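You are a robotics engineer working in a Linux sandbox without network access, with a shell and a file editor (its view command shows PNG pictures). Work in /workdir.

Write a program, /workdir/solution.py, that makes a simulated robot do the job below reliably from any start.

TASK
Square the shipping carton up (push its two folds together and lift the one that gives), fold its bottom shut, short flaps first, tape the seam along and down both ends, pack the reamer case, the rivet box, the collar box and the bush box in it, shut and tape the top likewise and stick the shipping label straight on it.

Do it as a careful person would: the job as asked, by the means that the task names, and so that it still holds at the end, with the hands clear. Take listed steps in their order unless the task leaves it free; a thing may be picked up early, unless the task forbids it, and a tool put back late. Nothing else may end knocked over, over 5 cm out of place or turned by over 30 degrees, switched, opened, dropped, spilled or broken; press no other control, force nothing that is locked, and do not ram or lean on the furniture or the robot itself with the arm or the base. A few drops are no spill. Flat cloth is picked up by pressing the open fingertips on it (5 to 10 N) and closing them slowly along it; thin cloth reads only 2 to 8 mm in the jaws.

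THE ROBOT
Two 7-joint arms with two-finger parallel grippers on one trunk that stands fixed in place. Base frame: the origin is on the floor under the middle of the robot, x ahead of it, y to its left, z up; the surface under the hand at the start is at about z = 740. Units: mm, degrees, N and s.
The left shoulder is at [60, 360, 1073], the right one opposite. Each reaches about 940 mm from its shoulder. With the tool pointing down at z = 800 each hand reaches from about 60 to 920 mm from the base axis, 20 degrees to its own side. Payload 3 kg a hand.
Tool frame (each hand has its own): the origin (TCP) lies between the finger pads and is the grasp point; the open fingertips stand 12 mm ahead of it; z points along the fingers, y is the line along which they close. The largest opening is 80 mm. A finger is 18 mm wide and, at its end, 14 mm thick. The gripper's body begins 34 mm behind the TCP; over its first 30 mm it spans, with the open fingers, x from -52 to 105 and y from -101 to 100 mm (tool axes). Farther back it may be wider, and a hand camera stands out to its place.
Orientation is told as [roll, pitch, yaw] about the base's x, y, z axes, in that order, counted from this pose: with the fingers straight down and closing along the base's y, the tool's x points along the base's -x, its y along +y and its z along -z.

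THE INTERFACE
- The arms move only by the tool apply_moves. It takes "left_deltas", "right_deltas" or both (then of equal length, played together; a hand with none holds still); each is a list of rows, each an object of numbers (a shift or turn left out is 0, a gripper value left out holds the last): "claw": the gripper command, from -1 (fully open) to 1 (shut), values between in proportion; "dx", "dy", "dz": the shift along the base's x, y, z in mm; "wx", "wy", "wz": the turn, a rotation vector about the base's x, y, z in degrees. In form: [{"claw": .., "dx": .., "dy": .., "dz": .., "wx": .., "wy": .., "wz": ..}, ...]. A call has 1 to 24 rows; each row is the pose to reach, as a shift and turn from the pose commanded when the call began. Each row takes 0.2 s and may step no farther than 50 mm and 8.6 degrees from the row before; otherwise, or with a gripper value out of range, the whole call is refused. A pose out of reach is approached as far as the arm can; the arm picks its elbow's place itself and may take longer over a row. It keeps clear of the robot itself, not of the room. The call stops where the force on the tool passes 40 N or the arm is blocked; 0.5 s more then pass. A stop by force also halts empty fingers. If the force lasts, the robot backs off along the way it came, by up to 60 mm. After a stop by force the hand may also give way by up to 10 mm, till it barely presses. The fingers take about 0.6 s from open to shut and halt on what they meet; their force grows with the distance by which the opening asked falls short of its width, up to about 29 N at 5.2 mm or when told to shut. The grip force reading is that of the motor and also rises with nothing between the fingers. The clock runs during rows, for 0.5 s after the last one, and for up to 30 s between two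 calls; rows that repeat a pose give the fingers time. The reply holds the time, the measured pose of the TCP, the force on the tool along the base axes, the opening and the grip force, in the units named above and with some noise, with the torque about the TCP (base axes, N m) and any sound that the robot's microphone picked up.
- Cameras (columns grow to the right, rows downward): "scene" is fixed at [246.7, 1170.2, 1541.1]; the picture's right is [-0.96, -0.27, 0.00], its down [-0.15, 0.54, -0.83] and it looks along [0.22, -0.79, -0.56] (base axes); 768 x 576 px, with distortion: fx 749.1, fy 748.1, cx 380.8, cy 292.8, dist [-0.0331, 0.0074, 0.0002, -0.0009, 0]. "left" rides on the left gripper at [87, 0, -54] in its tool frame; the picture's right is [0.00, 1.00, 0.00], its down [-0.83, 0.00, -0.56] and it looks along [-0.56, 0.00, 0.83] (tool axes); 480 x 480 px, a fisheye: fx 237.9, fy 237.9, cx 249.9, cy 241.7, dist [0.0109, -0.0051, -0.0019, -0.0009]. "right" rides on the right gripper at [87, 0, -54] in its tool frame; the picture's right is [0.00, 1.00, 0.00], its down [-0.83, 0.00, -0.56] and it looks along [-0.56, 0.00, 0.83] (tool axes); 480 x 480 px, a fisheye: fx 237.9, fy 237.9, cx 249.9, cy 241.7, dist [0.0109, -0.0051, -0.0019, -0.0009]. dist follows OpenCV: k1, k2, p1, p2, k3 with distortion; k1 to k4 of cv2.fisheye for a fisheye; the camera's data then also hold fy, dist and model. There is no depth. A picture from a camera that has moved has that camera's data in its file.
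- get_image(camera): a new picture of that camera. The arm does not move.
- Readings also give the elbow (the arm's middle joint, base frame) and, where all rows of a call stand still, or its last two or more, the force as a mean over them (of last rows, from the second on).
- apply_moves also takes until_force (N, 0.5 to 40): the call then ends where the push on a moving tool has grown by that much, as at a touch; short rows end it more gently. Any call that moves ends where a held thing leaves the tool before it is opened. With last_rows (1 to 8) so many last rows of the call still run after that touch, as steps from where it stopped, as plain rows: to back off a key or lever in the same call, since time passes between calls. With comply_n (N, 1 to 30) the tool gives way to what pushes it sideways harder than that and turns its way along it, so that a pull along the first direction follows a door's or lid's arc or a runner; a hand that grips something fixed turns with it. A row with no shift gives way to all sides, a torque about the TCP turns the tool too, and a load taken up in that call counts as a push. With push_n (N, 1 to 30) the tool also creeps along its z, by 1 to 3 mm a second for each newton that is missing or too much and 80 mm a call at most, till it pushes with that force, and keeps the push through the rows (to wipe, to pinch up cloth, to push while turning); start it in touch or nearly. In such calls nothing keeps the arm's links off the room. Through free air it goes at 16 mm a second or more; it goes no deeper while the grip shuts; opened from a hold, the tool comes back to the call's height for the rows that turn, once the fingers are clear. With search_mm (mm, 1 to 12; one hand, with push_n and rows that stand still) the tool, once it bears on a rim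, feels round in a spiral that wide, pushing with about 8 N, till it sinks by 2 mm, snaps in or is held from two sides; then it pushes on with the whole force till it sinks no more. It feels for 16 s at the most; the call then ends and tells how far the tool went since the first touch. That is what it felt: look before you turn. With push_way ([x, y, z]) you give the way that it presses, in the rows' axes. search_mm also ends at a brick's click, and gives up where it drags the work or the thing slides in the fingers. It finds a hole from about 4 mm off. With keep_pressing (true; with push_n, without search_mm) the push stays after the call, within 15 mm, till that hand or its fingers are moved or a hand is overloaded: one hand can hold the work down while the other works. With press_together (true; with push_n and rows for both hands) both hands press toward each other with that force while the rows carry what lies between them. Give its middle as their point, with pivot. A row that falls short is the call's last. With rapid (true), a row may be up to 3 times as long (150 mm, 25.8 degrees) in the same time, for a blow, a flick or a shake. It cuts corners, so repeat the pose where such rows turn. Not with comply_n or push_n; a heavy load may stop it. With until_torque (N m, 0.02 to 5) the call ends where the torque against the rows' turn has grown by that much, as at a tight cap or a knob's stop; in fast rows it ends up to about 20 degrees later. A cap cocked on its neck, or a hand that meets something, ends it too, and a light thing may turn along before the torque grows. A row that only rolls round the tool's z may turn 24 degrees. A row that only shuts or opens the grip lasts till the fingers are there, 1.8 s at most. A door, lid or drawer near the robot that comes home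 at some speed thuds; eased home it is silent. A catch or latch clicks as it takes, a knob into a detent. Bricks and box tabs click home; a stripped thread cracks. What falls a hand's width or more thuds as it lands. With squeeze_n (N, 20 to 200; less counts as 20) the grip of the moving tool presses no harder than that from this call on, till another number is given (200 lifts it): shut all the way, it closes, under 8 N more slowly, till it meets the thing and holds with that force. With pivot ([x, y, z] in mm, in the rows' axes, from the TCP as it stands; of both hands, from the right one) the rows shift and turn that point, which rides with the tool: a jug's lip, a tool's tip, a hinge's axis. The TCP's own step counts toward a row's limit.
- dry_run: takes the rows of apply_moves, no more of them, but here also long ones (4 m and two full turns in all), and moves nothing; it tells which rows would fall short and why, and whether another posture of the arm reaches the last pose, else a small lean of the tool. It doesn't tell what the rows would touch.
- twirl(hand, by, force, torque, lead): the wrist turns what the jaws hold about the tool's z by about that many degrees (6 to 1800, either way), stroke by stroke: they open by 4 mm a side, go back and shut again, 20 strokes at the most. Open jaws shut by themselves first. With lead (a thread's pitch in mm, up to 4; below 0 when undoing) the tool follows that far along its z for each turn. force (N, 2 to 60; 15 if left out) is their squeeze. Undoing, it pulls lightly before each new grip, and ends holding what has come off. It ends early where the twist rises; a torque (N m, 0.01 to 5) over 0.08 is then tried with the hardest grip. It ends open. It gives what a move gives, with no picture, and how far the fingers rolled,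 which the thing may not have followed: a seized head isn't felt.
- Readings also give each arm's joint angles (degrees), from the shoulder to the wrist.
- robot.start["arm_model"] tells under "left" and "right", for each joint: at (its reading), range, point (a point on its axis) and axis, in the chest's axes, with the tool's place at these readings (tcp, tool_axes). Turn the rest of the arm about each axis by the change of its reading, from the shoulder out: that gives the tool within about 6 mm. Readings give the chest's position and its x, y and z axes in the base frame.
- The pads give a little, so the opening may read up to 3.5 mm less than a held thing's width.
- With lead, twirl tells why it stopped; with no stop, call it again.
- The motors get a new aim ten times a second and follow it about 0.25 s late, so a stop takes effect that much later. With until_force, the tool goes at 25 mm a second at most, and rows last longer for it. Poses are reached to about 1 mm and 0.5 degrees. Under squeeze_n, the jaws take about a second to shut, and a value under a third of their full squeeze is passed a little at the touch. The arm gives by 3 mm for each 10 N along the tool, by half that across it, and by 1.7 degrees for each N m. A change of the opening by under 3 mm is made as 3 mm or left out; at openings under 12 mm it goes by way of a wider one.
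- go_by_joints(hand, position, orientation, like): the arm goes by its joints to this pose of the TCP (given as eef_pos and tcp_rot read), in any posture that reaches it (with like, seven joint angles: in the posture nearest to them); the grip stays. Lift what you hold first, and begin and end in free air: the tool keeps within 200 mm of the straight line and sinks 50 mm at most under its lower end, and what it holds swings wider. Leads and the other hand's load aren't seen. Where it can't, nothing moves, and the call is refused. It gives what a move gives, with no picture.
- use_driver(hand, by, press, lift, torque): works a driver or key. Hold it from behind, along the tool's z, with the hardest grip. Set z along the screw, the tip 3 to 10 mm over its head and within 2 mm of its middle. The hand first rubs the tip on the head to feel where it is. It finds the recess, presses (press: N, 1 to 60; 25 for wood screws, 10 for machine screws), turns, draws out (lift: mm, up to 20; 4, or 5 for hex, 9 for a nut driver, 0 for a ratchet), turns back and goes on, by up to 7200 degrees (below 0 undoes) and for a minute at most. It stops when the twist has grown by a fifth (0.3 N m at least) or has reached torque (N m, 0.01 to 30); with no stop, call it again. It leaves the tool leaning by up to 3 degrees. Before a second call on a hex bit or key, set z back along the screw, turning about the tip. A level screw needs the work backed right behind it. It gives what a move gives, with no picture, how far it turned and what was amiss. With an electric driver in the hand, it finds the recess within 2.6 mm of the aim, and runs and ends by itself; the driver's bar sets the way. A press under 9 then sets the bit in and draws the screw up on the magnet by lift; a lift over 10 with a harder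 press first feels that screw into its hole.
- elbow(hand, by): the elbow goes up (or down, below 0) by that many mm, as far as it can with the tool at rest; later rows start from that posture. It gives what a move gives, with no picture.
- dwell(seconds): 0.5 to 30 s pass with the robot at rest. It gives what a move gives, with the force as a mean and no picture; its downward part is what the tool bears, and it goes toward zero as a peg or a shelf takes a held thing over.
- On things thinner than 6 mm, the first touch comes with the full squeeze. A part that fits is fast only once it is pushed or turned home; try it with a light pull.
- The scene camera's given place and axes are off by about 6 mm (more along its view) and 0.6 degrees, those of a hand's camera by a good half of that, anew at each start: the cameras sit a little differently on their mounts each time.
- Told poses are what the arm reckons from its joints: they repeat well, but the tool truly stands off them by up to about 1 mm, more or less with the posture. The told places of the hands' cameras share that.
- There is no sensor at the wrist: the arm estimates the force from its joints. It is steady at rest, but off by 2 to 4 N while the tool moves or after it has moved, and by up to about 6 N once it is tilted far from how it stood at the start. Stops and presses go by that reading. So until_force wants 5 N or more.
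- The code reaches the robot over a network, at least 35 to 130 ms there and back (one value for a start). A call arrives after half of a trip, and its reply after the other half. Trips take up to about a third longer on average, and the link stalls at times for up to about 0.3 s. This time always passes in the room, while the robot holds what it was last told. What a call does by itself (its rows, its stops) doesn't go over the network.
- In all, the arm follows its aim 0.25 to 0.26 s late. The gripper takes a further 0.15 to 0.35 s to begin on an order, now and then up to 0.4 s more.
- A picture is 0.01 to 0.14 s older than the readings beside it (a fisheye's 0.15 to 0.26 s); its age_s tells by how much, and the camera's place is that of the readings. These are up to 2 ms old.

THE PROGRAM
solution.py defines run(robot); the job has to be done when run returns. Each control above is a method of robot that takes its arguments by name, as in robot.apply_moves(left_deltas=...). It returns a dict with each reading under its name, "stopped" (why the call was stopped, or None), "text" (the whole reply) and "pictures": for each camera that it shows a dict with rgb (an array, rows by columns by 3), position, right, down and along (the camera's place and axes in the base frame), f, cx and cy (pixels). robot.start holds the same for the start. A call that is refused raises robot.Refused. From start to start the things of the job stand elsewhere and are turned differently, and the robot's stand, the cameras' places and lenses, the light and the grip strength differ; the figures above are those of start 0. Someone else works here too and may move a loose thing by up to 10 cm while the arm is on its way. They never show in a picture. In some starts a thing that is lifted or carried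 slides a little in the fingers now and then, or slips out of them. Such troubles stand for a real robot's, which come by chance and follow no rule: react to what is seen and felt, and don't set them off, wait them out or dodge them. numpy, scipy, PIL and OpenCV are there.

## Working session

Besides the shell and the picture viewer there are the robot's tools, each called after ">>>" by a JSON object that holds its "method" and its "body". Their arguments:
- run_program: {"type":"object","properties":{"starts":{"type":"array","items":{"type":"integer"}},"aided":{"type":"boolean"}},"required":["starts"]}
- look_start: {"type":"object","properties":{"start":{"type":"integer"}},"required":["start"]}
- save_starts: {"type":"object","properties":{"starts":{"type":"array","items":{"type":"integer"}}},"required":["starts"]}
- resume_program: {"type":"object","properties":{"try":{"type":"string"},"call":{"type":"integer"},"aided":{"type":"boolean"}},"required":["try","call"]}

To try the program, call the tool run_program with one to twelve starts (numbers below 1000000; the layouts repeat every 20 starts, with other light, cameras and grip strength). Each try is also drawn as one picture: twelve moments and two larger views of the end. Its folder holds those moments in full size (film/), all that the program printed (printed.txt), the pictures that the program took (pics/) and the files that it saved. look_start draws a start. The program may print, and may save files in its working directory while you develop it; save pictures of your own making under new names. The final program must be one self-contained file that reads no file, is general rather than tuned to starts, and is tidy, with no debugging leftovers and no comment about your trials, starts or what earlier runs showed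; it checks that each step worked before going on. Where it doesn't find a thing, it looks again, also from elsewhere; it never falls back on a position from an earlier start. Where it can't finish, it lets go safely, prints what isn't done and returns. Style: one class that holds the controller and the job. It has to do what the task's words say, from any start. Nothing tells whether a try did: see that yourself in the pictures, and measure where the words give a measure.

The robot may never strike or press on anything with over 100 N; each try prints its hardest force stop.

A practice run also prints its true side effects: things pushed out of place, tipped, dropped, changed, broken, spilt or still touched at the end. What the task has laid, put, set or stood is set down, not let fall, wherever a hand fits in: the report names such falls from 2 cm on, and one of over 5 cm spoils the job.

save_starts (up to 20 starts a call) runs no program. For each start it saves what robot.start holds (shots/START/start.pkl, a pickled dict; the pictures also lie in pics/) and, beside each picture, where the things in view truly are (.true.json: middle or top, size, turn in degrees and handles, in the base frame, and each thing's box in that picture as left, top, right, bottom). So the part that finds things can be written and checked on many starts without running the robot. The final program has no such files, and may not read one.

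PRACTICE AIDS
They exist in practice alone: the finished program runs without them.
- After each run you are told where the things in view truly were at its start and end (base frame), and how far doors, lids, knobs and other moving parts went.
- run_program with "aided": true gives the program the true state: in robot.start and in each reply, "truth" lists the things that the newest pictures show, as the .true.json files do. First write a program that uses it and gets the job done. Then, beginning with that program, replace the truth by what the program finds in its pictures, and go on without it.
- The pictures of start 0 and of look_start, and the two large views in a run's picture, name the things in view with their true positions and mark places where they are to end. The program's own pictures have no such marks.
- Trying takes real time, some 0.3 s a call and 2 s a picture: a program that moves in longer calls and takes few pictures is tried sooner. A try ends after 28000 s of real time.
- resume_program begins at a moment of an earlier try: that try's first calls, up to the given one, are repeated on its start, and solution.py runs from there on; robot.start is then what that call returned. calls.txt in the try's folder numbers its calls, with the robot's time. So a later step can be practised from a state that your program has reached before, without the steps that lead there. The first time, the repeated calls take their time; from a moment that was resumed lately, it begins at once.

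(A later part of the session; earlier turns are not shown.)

```bash
cd /workdir/src; cat p1*.py
```

```text
"""Make up a shipping carton, pack four boxes in it, tape it shut and label it.

Poses are 4 x 4 matrices in the base frame (mm, degrees). The frame of the standing carton
lies in the middle of its walls, with x along the seam, away from the robot, and z up.
"""
import contextlib
import functools
import itertools
import math
from types import SimpleNamespace

import cv2
import numpy as np
from scipy.optimize import least_squares
from scipy.spatial.transform import Rotation

X, Y, Z = np.eye(3)
TABLE = 740.0
DOWN = np.diag([-1.0, 1.0, -1.0])
HANDS = ("left", "right")
SIDE = {"left": 1, "right": -1}


def sin(degrees):
    return math.sin(math.radians(degrees))


def cos(degrees):
    return math.cos(math.radians(degrees))


def wrap(angle, period=360.0, middle=0.0):
    return (angle - middle + period / 2) % period - period / 2 + middle


def rot(axis, degrees):
    return Rotation.from_rotvec(np.asarray(axis, float) * degrees, degrees=True).as_matrix()


def frame(origin=(0, 0, 0), axes=np.eye(3)):
    pose = np.eye(4)
    pose[:3, :3], pose[:3, 3] = axes, origin
    return pose


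def level(x, y, z, yaw=0.0):
    return frame((x, y, z), rot(Z, yaw))


def shift(x, y, z):
    return frame((x, y, z))


def turn(axis, degrees):
    return frame(axes=rot(axis, degrees))


def place(pose, points):
    return np.asarray(points, float) @ pose[:3, :3].T + pose[:3, 3]


def yaw_of(pose):
    return math.degrees(math.atan2(pose[1, 0], pose[0, 0]))


def tool(point, along, x):
    """Tool pose with the TCP at point, the fingers along a direction and the camera toward x."""
    z, x = np.asarray(along, float), np.asarray(x, float)
    return frame(point, np.stack([x, np.cross(z, x), z], 1))


def leaning(outward, lean, tip):
    """Tool that leans outward, camera on that side, with its fingertips' inner edge at tip."""
    outward = np.asarray(outward, float)
    x, z = outward * cos(lean) - Z * sin(lean), -outward * sin(lean) - Z * cos(lean)
    return tool(np.asarray(tip, float) - 12 * z - 9 * x, z, x)


def gap(start, end):
    """Shift and rotation vector from one pose to another."""
    turning = Rotation.from_matrix(end[:3, :3] @ start[:3, :3].T).as_rotvec(degrees=True)
    return end[:3, 3] - start[:3, 3], turning


def apart(start, end):
    return tuple(np.linalg.norm(part) for part in gap(start, end))


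def blend(start, end, share):
    step, turning = gap(start, end)
    return frame(start[:3, 3] + share * step, rot(turning, share) @ start[:3, :3])


def raised(poses, height):
    return [shift(0, 0, height) @ pose for pose in poses]


def descent(pose):
    return [shift(0, 0, height) @ pose for height in range(0, 101, 20)]


def rim(outline, count=6):
    """Points spread along the edges of an outline."""
    edges = np.roll(outline, -1, 0) - outline
    return np.concatenate([outline + edges * k / count for k in range(count)])


def clearance(points, outlines):
    """Least distance of points from convex outlines, seen from above; below zero inside one."""
    least = np.inf
    for outline in outlines:
        corners = outline[:, :2]
        edges = np.roll(corners, -1, 0) - corners
        offsets = points[:, None, :2] - corners
        along = np.clip((offsets * edges).sum(2) / ((edges ** 2).sum(1) + 1e-9), 0, 1)
        distance = np.linalg.norm(offsets - along[..., None] * edges, axis=2).min(1)
        inside = np.ptp(1 * (edges[:, 0] * offsets[..., 1] > edges[:, 1] * offsets[..., 0]), axis=1) == 0
        least = np.where(inside, -distance, distance).min(initial=least)
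    return least


def rectangle(pose, x0, x1, y0, y1):
    return place(pose, [(x0, y0, 0), (x1, y0, 0), (x1, y1, 0), (x0, y1, 0)])


BOXES = {
    "rivet box": (85, 55, 36),
    "collar box": (70, 50, 36),
    "bush box": (60, 45, 34),
    "reamer case": (125, 40, 24),
}
COLOURS = {"rivet box": "blue", "collar box": "green", "bush box": "pale", "reamer case": "orange"}
PACKED = {  # grip on the box; place of the TCP, side of the camera and pitch in the carton's frame
    "bush box": ((0, 17), (0, 14, 1), -Y, 6),
    "collar box": ((0, 17), (0, -14, 1), Y, 6),
    "reamer case": ((1, 0), (8, -27, 31), -X, 0),
    "rivet box": ((1, -6), (8, 27, 36), -X, 0),
}
WALLS = ((Y, 78, 108, 52), (-Y, 78, 108, 52), (X, 108, 78, 47), (-X, 108, 78, 47))  # side, distance, half width, top
OPEN, SPREAD, FOLDED, CLOSED = (0, 0, 0, 0), (-49, -49, 0, 0), (48, 48, 85, 85), (90, 90, 90, 90)  # flap angles
OUTLOOKS = ((560, 330, 1150, 25, -100), (470, 230, 1200, 15, 0), (400, 380, 1130, 15, -40), (620, 190, 1150, 20, 40))
GUN_OUTLOOKS = ((650, 230, 1180, 15, -90), (380, 230, 1180, 15, -40), (470, 230, 1200, 15, 0))
HAND_BODY = [(105, 15, -48), (20, 101, -34), (-20, 101, -34), (-52, 15, -46),
             (-52, -15, -46), (-20, -101, -34), (20, -101, -34), (105, -15, -48)]
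LEFT_HAND_SWEEP = [(-103, 0, 0), (-103, 180, 0), (-18, 272, 0), (18, 272, 0), (118, 205, 0), (118, 0, 0)]
ELBOW_UP, ELBOW_OUT = [0, -20, 0, 140, 0, 60, -50], [-45, 40, 60, 125, -90, 35, -20]  # joint angles
GUN_GRIP = 58  # in the gun's frame, which lies mid-handle with x toward the roll
GUN_ROLL = (131, 25, 0)
GUN_OUTLINE = np.array([(-60, 0, 0), (77, -30, 0), (248, -46, 0), (248, 30, 0), (187, 80, 0), (77, 80, 0)])
PLATE = np.array([(49, 15), (49, -37), (153, -37), (235, 37)])  # the gun's side plate, seen from outside
PLATE_EDGE = np.array([(4, -4), (4, 4), (-2, 4), (-16, -6)])  # steps inward from its corners
GUN_HOLD = tool((GUN_GRIP - 236, 34, 0), -Z, -X)  # the tool, seen from the roller
CAMERA = tool((87, 0, -54), (-sin(34), 0, cos(34)), Y)  # in the frame of its tool


# -------------------------------------------------------------------- pictures

def fisheye(lens, local):
    """Pixels of points given in a camera's frame."""
    off_axis = np.hypot(local[..., 0], local[..., 1]) + 1e-9
    angle = np.arctan2(off_axis, local[..., 2])
    bent = angle * np.polyval([*lens["dist"][::-1], 1], np.minimum(angle, 1.2) ** 2) / off_axis
    return local[..., :2] * bent[..., None] * (lens["f"], lens["fy"]) + (lens["cx"], lens["cy"])


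def pixels(view, points):
    return fisheye(view.lens, (np.asarray(points, float) - view.pose[:3, 3]) @ view.pose[:3, :3])


def read(image, where):
    """Values of an image at pixels of any shape; zero outside it."""
    flat = np.asarray(where, np.float32).reshape(-1, 2)
    padded = np.resize(flat, (len(flat) // 512 + 1, 512, 2))
    values = cv2.remap(image, padded, None, cv2.INTER_LINEAR).reshape(-1, *image.shape[2:])
    return values[:len(flat)].reshape(*np.shape(where)[:-1], *image.shape[2:])


def ground(x0, x1, y0, y1, step, z=TABLE):
    """Grid of points on a level plane; rows go along x, columns along y."""
    x, y = np.meshgrid(np.arange(x0, x1, step), np.arange(y0, y1, step), indexing="ij")
    return np.stack([x, y, np.full(x.shape, z)], -1).astype(float)


def ramp(values, low, high):
    return np.clip((values - low) / (high - low), 0, 1)


def unhidden(lens, shape, opening):
    """One where a hand's camera sees the room, zero on the hand itself and outside the lens."""
    rows, columns = np.indices(shape)
    across = columns - shape[1] / 2
    mask = (np.hypot(columns - lens["cx"], rows - lens["cy"]) < 256) & (rows < 394 - across ** 2 / 950)
    mask = mask.astype(np.float32)
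    for side in (-1, 1):
        finger = [(x, side * (opening / 2 + y), z) for x in (-13, 13)
                  for y, z in ((-2, 14), (15, 14), (-2, -36), (36 - opening / 6, -36), (22, -6))]
        outline = fisheye(lens, place(np.linalg.inv(CAMERA), finger))
        cv2.fillConvexPoly(mask, cv2.convexHull(np.round(outline).astype(np.int32)), 0)
    return mask


def make_view(picture, opening):
    """A hand camera's picture with its pose and its log colours: red/green, green/blue, brightness."""
    told = frame(picture["position"], np.stack([picture[axis] for axis in ("right", "down", "along")], 1))
    lens = {key: picture[key] for key in ("f", "fy", "cx", "cy", "dist")}
    red, green, blue = np.log(picture["rgb"].astype(np.float32) + 4).transpose(2, 0, 1)
    return SimpleNamespace(told=told, pose=told, lens=lens, seen=unhidden(lens, red.shape, opening), slopes={},
                           colours=np.dstack([red - green, green - blue, (red + green + blue) / 3]))


def wood_colour(view):
    """Colour of the table in a view from above; the card on it is a little greener."""
    colours = read(view.colours, pixels(view, ground(380, 620, -450, 450, 5))).reshape(-1, 3)
    colours = colours[(np.abs(colours[:, :2] - (0.22, 0.3)) < 0.2).all(1)]
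    redness = colours[:, 0] - 0.6 * colours[:, 1]
    return np.median(colours[redness > np.percentile(redness, 40)], 0)


def classify(colours):
    """Maps from 0 to 1 of what the pixels show, given their colours relative to the table's."""
    u, v, light = colours.transpose(2, 0, 1)
    cool, red = ramp(-u - v, 0.18, 0.38), ramp(u - v, 0.3, 0.5)
    blue, green = ramp(-v, 0.38, 0.5), np.minimum(ramp(-u, 0.25, 0.4), ramp(v, -0.2, -0.1))
    orange = np.minimum(ramp(u, 0.12, 0.26), ramp(v, 0.03, 0.15))
    thing, pale = np.maximum.reduce([cool, red, orange]), cool * (1 - np.maximum(blue, green))
    greener = cv2.GaussianBlur(0.6 * v - u, (0, 0), 1)
    return {"thing": thing, "red": red, "blue": blue, "green": green, "orange": orange, "pale": pale,
            "white": pale * ramp(light, -0.6, 0), "dark": ramp(-light, 0.5, 1),
            "card": (1 - thing) * ramp(greener, 0.006, 0.03), "wood": (1 - thing) * ramp(-greener, -0.03, -0.006)}


def lookup(values, window, step):
    return lambda points: read(values, (points[..., ::-1] - (window[2], window[0])) / step)


def chart(views, kinds, heights, window, step=2.0, closed=1):
    """Map over the table: +0.5 where the views show one of the kinds at all heights, -0.5 where not."""
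    grid = ground(*window, step)
    total = weight = 1e-6
    for view in views:
        image = np.minimum(sum(view.kinds[kind] for kind in kinds), 1) - 0.5
        image = cv2.morphologyEx(image, cv2.MORPH_CLOSE, np.ones((closed, closed)))
        where = [pixels(view, grid + height * Z) for height in heights]
        share = (np.min([read(view.seen, spots) for spots in where], 0)
                 * (300 / np.linalg.norm(grid - view.pose[:3, 3], axis=2)) ** 4)
        total = total + share * np.min([read(image, spots) for spots in where], 0)
        weight = weight + share
    return lookup(cv2.GaussianBlur((total / (weight + 1e-3)).astype(np.float32), (0, 0), 1.2), window, step)


def covered(outlines, window, step=3.0):
    """Map over the table that is one inside the outlines."""
    values = np.zeros(ground(*window, step).shape[:2], np.float32)
    for outline in outlines:
        cv2.fillConvexPoly(values, np.int32((outline[:, 1::-1] - (window[2], window[0])) / step + 0.5), 1)
    return lookup(values, window, step)


def laid(trials, points):
    """Points of a pattern, laid out at each trial of x, y and yaw."""
    pattern = np.asarray(points, float).view(complex)[:, 0]
    spots = (trials[:, :1] + 1j * trials[:, 1:2]) + np.exp(1j * np.radians(trials[:, 2:3])) * pattern
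    return spots[..., None].view(float)


def border(x0, x1, y0, y1, grown=0.0, spacing=12):
    """Points along the sides of a rectangle, moved outward by grown."""
    xs, ys = (np.linspace(a + 4, b - 4, round((b - a) / spacing) + 1) for a, b in ((x0, x1), (y0, y1)))
    return np.array([(x, y) for x in xs for y in (y0 - grown, y1 + grown)]
                    + [(x, y) for y in ys for x in (x0 - grown, x1 + grown)])


def circle(x, y, radius):
    return np.array([(x + radius * cos(angle), y + radius * sin(angle)) for angle in range(0, 360, 15)])


def search(score, start, reach, step, rounds=4):
    """The best trial and its score on a grid round start, refined in rounds."""
    best, reach, step = (np.array(values, float) for values in (start, reach, step))
    for _ in range(rounds):
        axes = [middle + size * np.arange(-count, count + 1)
                for middle, size, count in zip(best, step, np.ceil(reach / step - 1e-6))]
        trials = np.stack(np.meshgrid(*axes), -1).reshape(-1, len(best))
        scores = np.concatenate([score(part) for part in np.array_split(trials, len(trials) // 2000 + 1)])
        best, reach, step = trials[scores.argmax()], 1.2 * step * (reach > 0), step / 2.5
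    return best, scores.max()


def match(terms, window, yaw, yaw_reach, step=5, yaw_step=10, rounds=4):
    """Best x, y, yaw in a window for terms of weight, chart and pattern, and the score there."""
    def score(trials):
        return sum(weight * values(laid(trials, pattern)).mean(1) for weight, values, pattern in terms)

    x0, x1, y0, y1 = window
    return search(score, ((x0 + x1) / 2, (y0 + y1) / 2, yaw), ((x1 - x0) / 2, (y1 - y0) / 2, yaw_reach),
                  (step, step, yaw_step), rounds)


def around(point, reach):
    return np.array([point[0] - reach, point[0] + reach, point[1] - reach, point[1] + reach])


def widened(window, margin):
    return np.add(window, (-margin, margin, -margin, margin))


def features(view):
    """Rays to the marks that a view shows on the table, their looks and whether they lie on wood."""
    grid = ground(200, 950, -650, 650, 1.25, TABLE + 10)
    where = pixels(view, grid)
    grey = read(view.colours[..., 2], where)
    grey = 128 + 220 * (cv2.GaussianBlur(grey, (0, 0), 0.8) - cv2.GaussianBlur(grey, (0, 0), 12))
    usable = (read(view.seen, where) > 0.99) & (np.linalg.norm(grid - view.pose[:3, 3], axis=2) < 750)
    keys, looks = cv2.SIFT_create(2500, contrastThreshold=0.01).detectAndCompute(
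        np.clip(grey, 0, 255).astype(np.uint8), cv2.erode(usable.astype(np.uint8), np.ones((9, 9))))
    spots = np.array([key.pt for key in keys])
    rays = (read(grid.astype(np.float32), spots) - view.pose[:3, 3]) @ view.pose[:3, :3]
    wood = read(cv2.blur(read(view.kinds["wood"], where), (21, 21)), spots) > 0.8
    return rays / np.linalg.norm(rays, axis=1, keepdims=True), looks, wood


def meet(first, first_rays, second, second_rays):
    """By how many pixels the rays from two camera poses miss each other, and at what height."""
    a, b = first_rays @ first[:3, :3].T, second_rays @ second[:3, :3].T
    normal, base = np.cross(a, b), second[:3, 3] - first[:3, 3]
    size = np.linalg.norm(normal, axis=1) + 1e-9
    along_a, along_b = ((np.cross(base, ray) * normal).sum(1) / size ** 2 for ray in (b, a))
    return 240 * (normal @ base) / size / np.hypot(along_a, along_b), first[2, 3] + along_a * a[:, 2]


def true_mounts(views):
    """Small corrections of the cameras' told poses that make their views agree with each other."""
    pairs = []
    for (one, marks), (other, others) in itertools.combinations([(view, features(view)) for view in views], 2):
        a, b = np.array([(best.queryIdx, best.trainIdx) for best, second
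                         in cv2.BFMatcher().knnMatch(marks[1], others[1], 2)
                         if best.distance < 0.85 * second.distance], int).reshape(-1, 2).T
< truncated lines 338-343 >
...part[3:], 0.35)) for hand, part in zip(HANDS, values.reshape(2, 6))}

    def misfit(values):
        mount, parts = mounts(values), [1.5 * values]
        for one, rays, other, others, wood in pairs:
            miss, height = meet(one.told @ mount[one.hand], rays, other.told @ mount[other.hand], others)
            parts += [miss, 0.25 * (height[wood] - TABLE)]
        return np.concatenate(parts)

    values = np.zeros(12)
    for scale in (2, 0.8, 0.4):
        values = least_squares(misfit, values, loss="cauchy", f_scale=scale).x
    return mounts(values)


def locate_box(views, name, window, size, taken):
    """Pose of the top of a box that lies with the given size, and how well it fits, up to 1."""
    length, width, height = size
    outline, colour = (-length / 2, length / 2, -width / 2, width / 2), COLOURS[name]
    area, heights = widened(window, 80), (1, height)
    step = 3 if window[1] - window[0] > 300 else 1.5
    own, thing = (chart(views, kinds, heights, area, step, 5) for kinds in ({"pale", colour}, ["thing"]))
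    edge, core = border(*outline, -3), border(*outline, -10, 20)
    terms = [(0.6, own, edge), (0.4, own, core), (-1, thing, border(*outline, 3)), (-1, covered(taken, area), core)]
    if colour != "pale":
        terms.append((0.3, chart(views, [colour], heights[1:], area, step), edge))
    (x, y, yaw), score = match(terms, window, 0, 85)
    return level(x, y, TABLE + height, yaw), score


def locate_gun(views, window):
    """Pose of the tape gun and how well it fits. Turned over, it shows its side plate instead of its hub."""
    area = widened(window, 250)
    handle, low_handle, hub = (chart(views, ["red"], heights, area) for heights in ((22, 36), (14, 28), (58,)))
    plate = chart(views, ["pale"], [57], area)
    right_way = [(0.5, handle, border(-60, 60, -11, 11, -3)), (-0.5, handle, border(-60, 60, -11, 11, 3)),
                 (0.5, hub, circle(*GUN_ROLL[:2], 33)), (-0.5, hub, circle(*GUN_ROLL[:2], 41))]
    turned_over = [(0.5, low_handle, border(-60, 35, -11, 11, -3)), (-0.5, low_handle, border(-60, 35, -11, 11, 3)),
                   *((0.5 * side, plate, rim(PLATE + side * PLATE_EDGE)) for side in (1, -1))]
    found = []
    for terms, height, roll in ((right_way, 29, 0), (turned_over, 21, 180)):
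        (x, y, yaw), score = match(terms, window, 0, 178, 7, 5, 5)
        found.append((level(x, y, TABLE + height, yaw) @ turn(X, roll), score))
    return max(found, key=lambda option: option[1])


def locate_tilted_gun(views, window):
    """Pose of the tape gun however it has come to rest on the table, and how well it fits."""
    def ring(radius, z):
        return np.insert(circle(*GUN_ROLL[:2], radius)[::3], 2, z, 1)

    axis = np.outer(np.arange(-54, 31, 14), X)
    beside = np.concatenate([axis[::2] + off for off in (24 * Y, -24 * Y, 32 * Z, -32 * Z)] + [np.outer((-70, -80), X)])
    plates = {side: np.insert(rim((PLATE + 2 * side * PLATE_EDGE) * (1, -1), 2), 2, -29, 1) for side in (1, -1)}
    terms = [(1, "red", axis, 0), (-0.7, "red", beside, 0), (1, "orange", ring(46, 0), 0),
             (1, "red", ring(28, 29), 1), (-1, "red", ring(47, 29), 1),
             (0.5, "pale", plates[1], -1), (-0.5, "pale", plates[-1], -1)]  # the last figure tells which side shows it
    hull = np.concatenate([ring(55, 29), ring(55, -29), [(-60, 0, 0), (245, -44, 25), (245, -44, -25)]])

    def score(origins, axes):
        total = 0
        for view, (weight, kind, pattern, side) in itertools.product(views, terms):
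            where = pixels(view, origins[:, None] + np.einsum("nij,kj->nki", axes, pattern))
            facing = ramp(side * ((view.pose[:3, 3] - origins) * axes[:, :, 2]).sum(1), 30, 80) if side else 1
            total += weight * facing * (read(view.kinds[kind], where) * read(view.seen, where)).mean(1)
        return total / len(views) - np.abs(origins[:, 2] + (axes[:, 2] @ hull.T).min(1) - TABLE) / 100

    space = np.concatenate([ground(*window, 10, TABLE + height).reshape(-1, 3) for height in range(15, 260, 10)])
    redness = sum(read(view.kinds["red"] * view.seen, pixels(view, space)) for view in views)
    chance = np.random.default_rng(0)
    origins = np.repeat(space[np.argsort(-redness)[:500]], 60, 0)
    axes = Rotation.random(len(origins), random_state=chance).as_matrix()
    for spread in np.geomspace(14, 1.5, 14):
        best = np.repeat(np.argsort(-score(origins, axes))[:round(spread ** 2)], round(4000 / spread ** 2))
        steps = chance.normal(0, spread, (len(best), 6)) * chance.random((len(best), 1))
        origins = origins[best] + steps[:, :3]
        axes = axes[best] @ Rotation.from_rotvec(steps[:, 3:] * (5, 1, 1), degrees=True).as_matrix()
    scores = score(origins, axes)
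    return frame(origins[scores.argmax()], axes[scores.argmax()]), scores.max()


def held_at(view, hand_pose):
    """Where along its handle the fingers hold the gun, and how far the handle lies from their camera.

    The handle's end comes into view if it has slid, and it looks the wider the nearer it is.
    """
    def red(points):
        return read(view.kinds["red"], pixels(view, place(hand_pose, points)))

    camera = place(np.linalg.inv(hand_pose), view.pose[:3, 3])
    band = red(camera + ground(-0.25, 0.26, -0.8, 0.8, 0.005, 1)) > 0.9
    width = sum(np.cumsum(half - 0.3, 1).argmax(1) + 1 for half in (band[:, 160:], band[:, 159::-1])) * 0.005
    xs = np.arange(103)
    back = np.array([[(x, y, 13 * np.sign(87 - x)) for y in (-6, 0, 6)] for x in xs])
    bare = (red(back).max(1) < 0.3) & (pixels(view, place(hand_pose, back[:, 1]))[:, 1] > 3)
    return xs[bare][0] - 62 if bare.any() else GUN_GRIP, 22 / max(0.2, np.percentile(width, (35, 45, 55, 65)).mean())


def locate_label(views, window, height=75, feeder=0.3):
    """Pose of the label at a height; on its feeder, x points away from the end that stands out."""
    area = widened(window, 110)
    white, dark = (chart(views, [kind], [height], area, 1.5) for kind in ("white", "dark"))
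    terms = [(0.8, white, border(-57, 57, -38, 38, -3)), (-0.8, white, border(-57, 57, -38, 38, 3)),
             (feeder, dark, border(-33, 85, -60, 60, -7))]
    (x, y, yaw), score = match(terms, window, 0, 80, 5, 8)
    return level(x, y, TABLE + height, yaw), score


def locate_label_end(view, expected):
    """Pose of a label that is still held by one end, from the part that lies on the carton."""
    window = around(expected[:, 3], 36)
    white = chart([view], ["white"], [expected[2, 3] - TABLE], widened(window, 80), 1)
    inner, outer = (border(-10, 57, -38, 38, grown, 6) for grown in (-2.5, 2.5))
    terms = [(0.8, white, inner[inner[:, 0] > -7]), (-0.8, white, outer[outer[:, 0] > -7])]
    (x, y, yaw), score = match(terms, window, yaw_of(expected), 36, 3, 4)
    return level(x, y, expected[2, 3], yaw), score


def locate_flat(views, window):
    """Pose of the flat carton; the dark slots between its flaps tell which way round it lies."""
    area = widened(window, 230)
    card, dark = chart(views, ["card"], [7], area, 2.5), chart(views, ["dark"], [10], area, 2.5)
    terms = [(0.5 * side, card, border(-180, 180, -126, 126, -side * grown, 25))
             for side in (-1, 1) for grown in (4, 12)]
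    (x, y, yaw), score = match(terms, window, -90, 88, 10, 5, 5)
    slots = [(x, y) for x in range(-34, -25, 2) for y in range(-120, 121, 8) if abs(y) > 58]
    yaw += 180 * dark(laid(np.array([(x, y, yaw), (x, y, yaw + 180)]), slots)).mean(1).argmax()
    return level(x, y, TABLE, yaw) @ shift(-75, 0, 0), score


def locate_leaflet(views, window):
    """Middle of the line on which the leaning leaflet stands."""
    base, face = (chart(views, ["thing"], [height], widened(window, 260), 3) for height in (0, 40))
    along, ends = np.linspace(-200, 200, 21), np.array([-1, 1])
    terms = [(0.6, base, [(5, y) for y in along]), (-0.6, base, [(-5, y) for y in along]),
             (0.2, face, [(29, y) for y in 204 * ends]), (-0.2, face, [(22, y) for y in 217 * ends]),
             (0.2, base, [(6, y) for y in 204 * ends]), (-0.2, base, [(4, y) for y in 217 * ends])]
    (x, y, yaw), score = match(terms, window, 0, 24, 6, 2)
    return level(x, y, TABLE, yaw), score


def table_edges(views, leaflet):
    """The x of the table's near edge and the y of its left edge."""
    grid = ground(120, leaflet[0, 3] - 30, -400, 750, 4)
    top = chart(views, ["thing"], [0], (100, 900, -420, 770), 4)(grid[..., :2]) < 0
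    near = np.argmax(np.cumsum(0.5 - top[:, :180].mean(1))) + 1
    left = np.argmax(np.cumsum(top[near:].mean(0) - 0.5))
    return grid[near, 0, 0], grid[0, left, 1]


def eye(point, tilt, yaw):
    """Tool pose with the camera at point, tilted from straight down toward the direction yaw."""
    axes = rot(Z, yaw) @ rot(Y, 34 - tilt) @ DOWN
    return frame(np.asarray(point, float) - axes @ CAMERA[:3, 3], axes)


def carton_panels(foot, flaps, shear=0.0):
    """Corners of the four walls, down to foot, and of their upper flaps, folded in by the given angles."""
    walls, leaves = [], []
    for (outward, distance, half, hinge), angle in zip(WALLS, flaps):
        across, top = np.cross(Z, outward), distance * outward + hinge * Z
        low, tip = distance * outward + foot * Z, top + 75 * (cos(angle) * Z - sin(angle) * outward)
        walls.append([top - half * across, low - half * across, low + half * across, top + half * across])
        leaves.append([end + side * (half - 3) * across for end, side in ((top, -1), (tip, -1), (tip, 1), (top, 1))])
    panels = np.array(walls + leaves)
    panels[..., 0] += panels[..., 1] * sin(shear)
    return panels


def in_sight(camera, points, panels):
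    """Which points no panel hides from a camera."""
    rays = points - camera
    hidden = np.zeros(len(points), bool)
    for first, second, _, last in panels:
        normal = np.cross(second - first, last - first)
        share = ((first - camera) @ normal) / (rays @ normal + 1e-9)
        within = (camera + share[:, None] * rays - first) @ np.linalg.pinv([second - first, last - first])
        hidden |= ((np.abs(within - 0.5) < 0.5).all(1) & (share > 0)
                   & ((1 - share) * np.linalg.norm(rays, axis=1) > 9))
    return ~hidden


def edge_points(panels, spacing):
    """Points along the free edges of panels, and the direction of the edge at each."""
    points, ways = [], []
    for start, end in zip(panels[:, :3].reshape(-1, 3), panels[:, 1:].reshape(-1, 3)):
        length = np.linalg.norm(end - start)
        count = max(2, round(length / spacing))
        points.append(start + np.outer((np.arange(count) + 0.5) / count, end - start))
        ways.append(np.tile((end - start) / length, (count, 1)))
    return np.concatenate(points), np.concatenate(ways)


def slopes(view, blur):
    """Steps in colour and brightness across the columns and the rows of a view."""
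    image = cv2.GaussianBlur(view.colours * np.float32((2, 2, 1)), (0, 0), blur) * (blur / 3.2)
    return [cv2.Sobel(image, cv2.CV_32F, *order) * view.seen[..., None] for order in ((1, 0), (0, 1))]


def edge_score(views, blur, panels, chosen, spacing=12):
    """Function that tells how well edges show in the views, for trials that shift and turn the panels."""
    points, ways = edge_points(panels[chosen], spacing)
    middle, parts = panels[:4].mean((0, 1)), []
    for view in views:
        shown = in_sight(view.pose[:3, 3], points, panels) & (read(view.seen, pixels(view, points)) > 0.5)
        along = pixels(view, points[shown] + ways[shown]) - pixels(view, points[shown])
        if blur not in view.slopes:
            view.slopes[blur] = slopes(view, blur)
        parts.append((view, points[shown] - middle * (1, 1, 0), along / np.linalg.norm(along, axis=1, keepdims=True)))

    def score(trials):
        total = 0
        for view, spots, along in parts:
            level_part = laid(trials + (*middle[:2], 0), np.ascontiguousarray(spots[:, :2]))
            where = pixels(view, np.dstack([level_part, np.broadcast_to(spots[:, 2], level_part.shape[:2])]))
            right, down = (read(image, where) for image in view.slopes[blur])
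            across = np.linalg.norm(right * along[:, 1:] - down * along[:, :1], axis=2)
            lengthwise = np.linalg.norm(right * along[:, :1] + down * along[:, 1:], axis=2)
            strength = np.maximum(across - lengthwise, 0)
            total = total + (strength / (strength + 0.2)).sum(1)
        return total / (sum(len(spots) for _, spots, _ in parts) + 10)

    return score


def locate_carton(views, guess, foot, expected, reach=110):
    """Pose, flap angles and shear of the squared carton, and how well its edges show."""
    pose, flaps, shear, still = guess, np.array(expected, float), 0.0, np.zeros((1, 3))

    def score(blur, chosen=slice(None), spacing=12):
        return edge_score(views, blur, place(pose, carton_panels(foot, flaps, shear)), chosen, spacing)

    for blur, far, turned, step in ((3, reach, 4 + reach / 5, 7), (1.5, 8, 3, 2), (0.8, 3, 1.5, 1)):
        (x, y, yaw), fit = search(score(blur, spacing=8 * blur), (0, 0, 0), (far, far, turned),
                                  (step, step, step / 2), 3)
        pose = frame(pose[:3, 3] + (x, y, 0), rot(Z, yaw) @ pose[:3, :3])
        if blur < 1:
            break
        for index in range(4):
            options = expected[index] + np.arange(-24, 25, 3) if blur > 2 else np.arange(-90, 93, 2)
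            scores = []
            for flaps[index] in options:
                scores.append(score(blur, [4 + index])(still)[0])
            flaps[index] = options[np.argmax(scores - 0.2 * ramp(np.abs(options - expected[index]), 10, 35))]
        options = shear + np.arange(-4, 5) * blur / 1.5
        scores = []
        for shear in options:
            scores.append(score(blur)(still)[0])
        shear = options[np.argmax(scores)]
    return pose, flaps, shear, fit


def taped_share(views, carton):
    """Least share of tape seen on the near and far half of the seam and down each end."""
    def taped(view, strip):
        points = place(carton, [[(x, y, z) for y in (-62, -50, -12, -4, 4, 12, 50, 62)] for x, z in strip])
        warmth = read(view.colours, pixels(view, points)) @ (1, 1, 0)
        return np.median(warmth[:, 2:6], 1) - np.median(warmth[:, [0, 1, 6, 7]], 1) > 0.08

    shares = []
    for end in (1, -1):
        facing = max(views, key=lambda view: end * place(np.linalg.inv(carton), view.pose[:3, 3])[0])
        shares.append(taped(facing, [(end * 108, z) for z in range(8, 45, 6)]).mean())
        shares.append(np.any([taped(view, [(end * x, 53) for x in range(5, 100, 10)]) for view in views], 0).mean())
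    return min(shares)


def seen_inside(view, carton, name):
    """Area in square millimetres that shows a box's colour within the carton's walls."""
    points = place(carton, ground(-100, 101, -70, 71, 2, 20).reshape(-1, 3))
    return 4 * read(view.kinds[COLOURS[name]] * view.seen, pixels(view, points)).sum()
```

```bash
cd /workdir/src; cat p2*.py p3*.py
```

```text
def require(condition, complaint):
    if not condition:
        raise RuntimeError(complaint)


class Packer:
    """The controller of both arms and the job that it does. A step that fails raises RuntimeError."""

    def __init__(self, robot):
        self.robot = robot
        self.now = robot.start
        self.aim = {hand: self.pose(hand) for hand in HANDS}
        self.sounds = ""
        self.mount = {hand: np.eye(4) for hand in HANDS}
        self.wood, self.boxes, self.sizes = {}, {}, dict(BOXES)
        self.gun = self.gun_home = self.label = self.carton = self.flaps = self.spot = self.slant = None
        self.near_edge = self.left_edge = self.leaflet = self.flat = None
        self.gun_out = False  # taken from its place and not yet seen back there
        self.tumbled = set()  # what has been let go of and may lie in any way
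        self.foot = None  # how far the squared carton reaches below its middle
        self.load = {}  # what a hand holds, as the way to put it down

    # ---------------------------------------------------------------- moving

    def call(self, name, **arguments):
        reply = getattr(self.robot, name)(**arguments)
        if "left_eef_pos" in reply:
            self.now = reply
        self.sounds += f" {reply.get('heard') or ''}"
        return reply

    def pose(self, hand):
        turned = Rotation.from_euler("xyz", self.now[hand + "_tcp_rot"], degrees=True)
        return frame(self.now[hand + "_eef_pos"], turned.as_matrix() @ DOWN)

    def force(self, hand):
        return np.array(self.now[hand + "_ft_force"])

    def opening(self, hand):
        return self.now[hand + "_opening"]

    def move(self, left=None, right=None, opening=None, mm=40, deg=8, hold=0, **options):
        """Lead the hands through poses, in step. True if an until_force touch ended the move."""
        paths = {hand: [path] if isinstance(path, np.ndarray) else list(path)
                 for hand, path in zip(HANDS, (left, right)) if path is not None}
        rows, last = [], {hand: self.aim[hand] for hand in paths}
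        for index in range(max(map(len, paths.values()))):
            goal = {hand: path[min(index, len(path) - 1)] for hand, path in paths.items()}
            sizes = [apart(last[hand], goal[hand]) for hand in paths]
            count = max(1, math.ceil(max(max(far / mm, angle / deg) for far, angle in sizes) - 1e-6))
            rows += [{hand: blend(last[hand], goal[hand], (k + 1) / count) for hand in paths}
                     for k in range(count)]
            last = goal
        rows += [last] * hold
        for first in range(0, len(rows), 24):
            if self.play(rows[first:first + 24], opening, options):
                return True
        return False

    def play(self, rows, opening, options):
        deltas = {}
        for hand in rows[0]:
            claw = {} if opening is None else {"claw": 1 - opening / 40}
            steps = [np.concatenate(gap(self.aim[hand], row[hand])).tolist() for row in rows]
            deltas[hand + "_deltas"] = [dict(zip(("dx", "dy", "dz", "wx", "wy", "wz"), step), **claw)
                                        for step in steps]
        reply = self.call("apply_moves", **deltas, **options)
        short = False
        for hand, goal in rows[-1].items():
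            far, angle = apart(goal, self.pose(hand))
            give = 6 + 0.6 * np.linalg.norm(self.force(hand))
            short |= "out of reach" in reply["text"] and (far > give or angle > give)
        for hand, goal in rows[-1].items():
            self.aim[hand] = self.pose(hand) if short else goal
        if reply["stopped"]:
            self.aim = {hand: self.pose(hand) for hand in HANDS}
        stop = (reply["stopped"] or "").split(";")[0]
        touched = "as much as was asked" in stop
        require(touched or not stop, stop)
        require(touched or not short, "a pose is out of reach")
        return touched

    def both(self, pairs, **options):
        left, right = zip(*pairs)
        return self.move(left, right, **options)

    def one(self, hand, path, **options):
        return self.move(**{hand: path}, **options)

    def grip(self, hand, opening, hold=2):
        self.one(hand, self.aim[hand], opening=opening, hold=hold)
        return self.opening(hand)

    @staticmethod
    def heading(hand, pose):
        """Yaw of a tool, counted within the travel of that hand's last joint."""
        camera = pose[:2, 0] - pose[:2, 2] * pose[2, 0] / min(pose[2, 2], -0.3)
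        return wrap(math.degrees(math.atan2(-camera[1], -camera[0])), 360, -55 * SIDE[hand])

    @staticmethod
    def stretch(hand, pose):
        """Distance from the shoulder to the wrist for a tool pose."""
        return np.linalg.norm(place(pose, (0, 0, -207)) - (60, 360 * SIDE[hand], 1073))

    def route(self, hand, goal, height):
        """Up to a height, across to above the goal, turning the way that the wrist can, and down."""
        start = self.aim[hand]
        above = [shift(0, 0, max(0, height - pose[2, 3])) @ pose for pose in (start, goal)]
        first, second = self.heading(hand, start), self.heading(hand, goal)
        middle = blend(*above, 0.5)
        if abs(first - second) > 140:
            middle[:3, :3] = rot(Z, (first + second) / 2) @ DOWN
        while self.stretch(hand, middle) < 300:
            middle[0, 3] += 10
        return [above[0], middle, above[1], goal]

    def travel(self, left=None, right=None, height=1010, **options):
        goals = {hand: goal for hand, goal in zip(HANDS, (left, right)) if goal is not None}
        self.move(**{hand: self.route(hand, goal, height) for hand, goal in goals.items()},
                  **{"mm": 48, "deg": 8.4, **options})

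    def aside(self, hand, yaw=0):
        """Waiting pose of a hand beside the working spot; yaw counts toward camera outward."""
        middle = 0 if self.spot is None else self.spot[1]
        return frame((480, middle + 340 * SIDE[hand], 1060), rot(Z, -yaw * SIDE[hand]) @ DOWN)

    def stand_by(self, hands=HANDS, yaw=0, **options):
        """Take hands to their waiting poses, with the elbows up."""
        self.travel(**{hand: self.aside(hand, yaw) for hand in hands}, **options)
        for hand in hands:
            joints = self.now[hand + "_joint angles"]
            if abs(joints[2]) > 10 or abs(joints[4]) > 22:
                with contextlib.suppress(self.robot.Refused):
                    self.go_by_joints(hand, self.aside(hand, yaw), ELBOW_UP[:6] + [-yaw])

    def park(self, hand):
        """Take a hand well out of the other one's way."""
        self.travel(**{hand: frame((420, 540 * SIDE[hand], 1100), DOWN)})

    def raise_elbow(self, hand):
        """Bring an elbow that has swung out and down back up, with the tool at rest."""
        with contextlib.suppress(self.robot.Refused):
            if self.now[hand + "_elbow"][2] < 1360:
                self.call("elbow", hand=hand, by=1400 - self.now[hand + "_elbow"][2])

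    def go_by_joints(self, hand, goal, like):
        """Go to a pose through free air, into the posture nearest to the given joint angles."""
        angles = Rotation.from_matrix(goal[:3, :3] @ DOWN).as_euler("xyz", degrees=True)
        reply = self.call("go_by_joints", hand=hand, position=goal[:3, 3].tolist(),
                          orientation=angles.tolist(), like=like)
        self.aim[hand] = self.pose(hand) if reply["stopped"] else goal
        require(not reply["stopped"], reply["stopped"])

    # ---------------------------------------------------------------- looking

    def look(self, *hands):
        views = []
        for hand in hands:
            view = make_view(self.call("get_image", camera=hand)["pictures"][hand], self.opening(hand))
            if hand not in self.wood:
                self.wood[hand] = wood_colour(view)
            view.hand, view.pose = hand, view.told @ self.mount[hand]
            view.colours -= self.wood[hand]
            view.kinds = classify(view.colours)
            views.append(view)
        return views

    def look_over(self, x, y, z, tilt, yaw, opening=80):
        """Views of both hands from poses that mirror each other."""
        self.travel(*(eye((x, y * SIDE[hand], z), tilt, yaw * SIDE[hand]) for hand in HANDS),
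                    height=980 if self.foot is None else 1040, opening=opening, hold=1)
        return self.look(*HANDS)

    def seek(self, name, locate, good, views, window, wide=None):
        """What locate finds in the views; unless it fits well, search the table from other places too."""
        best = locate(views, window)
        for outlook in OUTLOOKS:
            if best[1] < good:
                other = locate(self.look_over(*outlook), self.table() if wide is None else wide)
                best = max(best, other, key=lambda found: found[1])
        require(best[1] > 0.7 * good, f"the {name} cannot be found")
        return best[0]

    def table(self):
        return np.array([self.near_edge, self.leaflet[0, 3] + 130, -650, self.left_edge])

    def survey(self):
        """Look the table over from three sides, true up the cameras and find everything."""
        views = self.look_over(470, 230, 1200, 15, 0, 0)
        views += self.look_over(520, 170, 1050, 25, 40) + self.look_over(520, 310, 1050, 25, -100)
        self.mount = true_mounts(views)
        for view in views:
            view.pose = view.told @ self.mount[view.hand]
        self.leaflet = self.seek("leaflet", locate_leaflet, 0.3, views, (600, 900, -150, 200), (500, 1000, -400, 400))
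        self.near_edge, self.left_edge = table_edges(views, self.leaflet)
        self.find_flat(views, (self.near_edge + 100, 750, -300, 350), 0.35)
        self.gun = self.seek("tape gun", locate_gun, 0.45, views, (self.near_edge + 20, 650, -620, -150))
        self.find_label(views, (520, 900, -560, -120), 0.26)
        for name in BOXES:
            self.find_box(name, views, self.table() + (0, -100, 350, 0), 0.28)
        self.choose_spot()

    def find_flat(self, views, window, good=0.4):
        self.carton = self.seek("flat carton", locate_flat, good, views, window)

    def find_label(self, views, window, good=0.3):
        self.label = self.seek("label", locate_label, good, views, window)

    def sight_box(self, name, views, window):
        """Pose and size of a box, which lies flat unless it has tumbled on to a side or an end, and the fit."""
        taken = self.footprints(name) + self.fixtures()
        taken += [rectangle(self.carton, -108, 108, -78, 78)] if self.foot else []
        options = []
        for order in ((0, 1, 2), (0, 2, 1), (1, 2, 0))[:3 if name in self.tumbled else 1]:
            size = tuple(BOXES[name][axis] for axis in order)
            pose, fit = locate_box(views, name, window, size, taken)
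            options.append((fit + 0.1 * (not options), (pose, size), fit))
        return max(options, key=lambda option: option[0])[1:]

    def find_box(self, name, views, window=None, good=0.35):
        window = around(self.boxes[name][:, 3], 120) if window is None else window
        sight = functools.partial(self.sight_box, name)
        self.boxes[name], self.sizes[name] = self.seek(name, sight, good, views, window)

    def check_neighbours(self, name, views):
        """Note where the boxes near one are now, as far as the views show them well."""
        for other, box in self.boxes.items():
            if other != name and apart(box, self.boxes[name])[0] < 220:
                found, fit = self.sight_box(other, views, around(box[:, 3], 110))
                if fit > 0.5:
                    self.boxes[other], self.sizes[other] = found

    def find_carton(self, flaps):
        """Look at the squared carton from two corners, and from the sides if it is not as expected.

        Returns the views, with the flap angles and the shear that they show.
        """
        hands, views = [hand for hand in HANDS if hand not in self.load], []
        for x, y, tilt, yaw in ((195, 195, 52, -135), (0, 280, 45, -90)):
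            self.travel(**{hand: eye(self.carton[:3, 3] + (x * SIDE[hand], y * SIDE[hand], 225), tilt,
                                     yaw + 180 * (hand == "right")) for hand in hands}, height=1030, hold=1)
            views += self.look(*hands)
            pose, angles, shear, fit = locate_carton(views, self.carton, -self.foot, flaps)
            if len(views) > 1 and fit > 0.3 and np.abs(angles - flaps).max() < 25:
                break
        for x, y, yaw in itertools.product((0, -150), (120, -120), (-25, 25)):
            if fit < 0.3:
                guess = frame(self.carton[:3, 3] + (x, y, 0), rot(Z, yaw) @ self.carton[:3, :3])
                other = locate_carton(views, guess, -self.foot, flaps)
                pose, angles, shear, fit = other if other[3] > fit else (pose, angles, shear, fit)
        require(fit > 0.27, "the carton cannot be found")
        self.carton, self.flaps = pose, flaps
        return SimpleNamespace(views=views, long_flaps=angles[:2], short_flaps=angles[2:], shear=shear)
```

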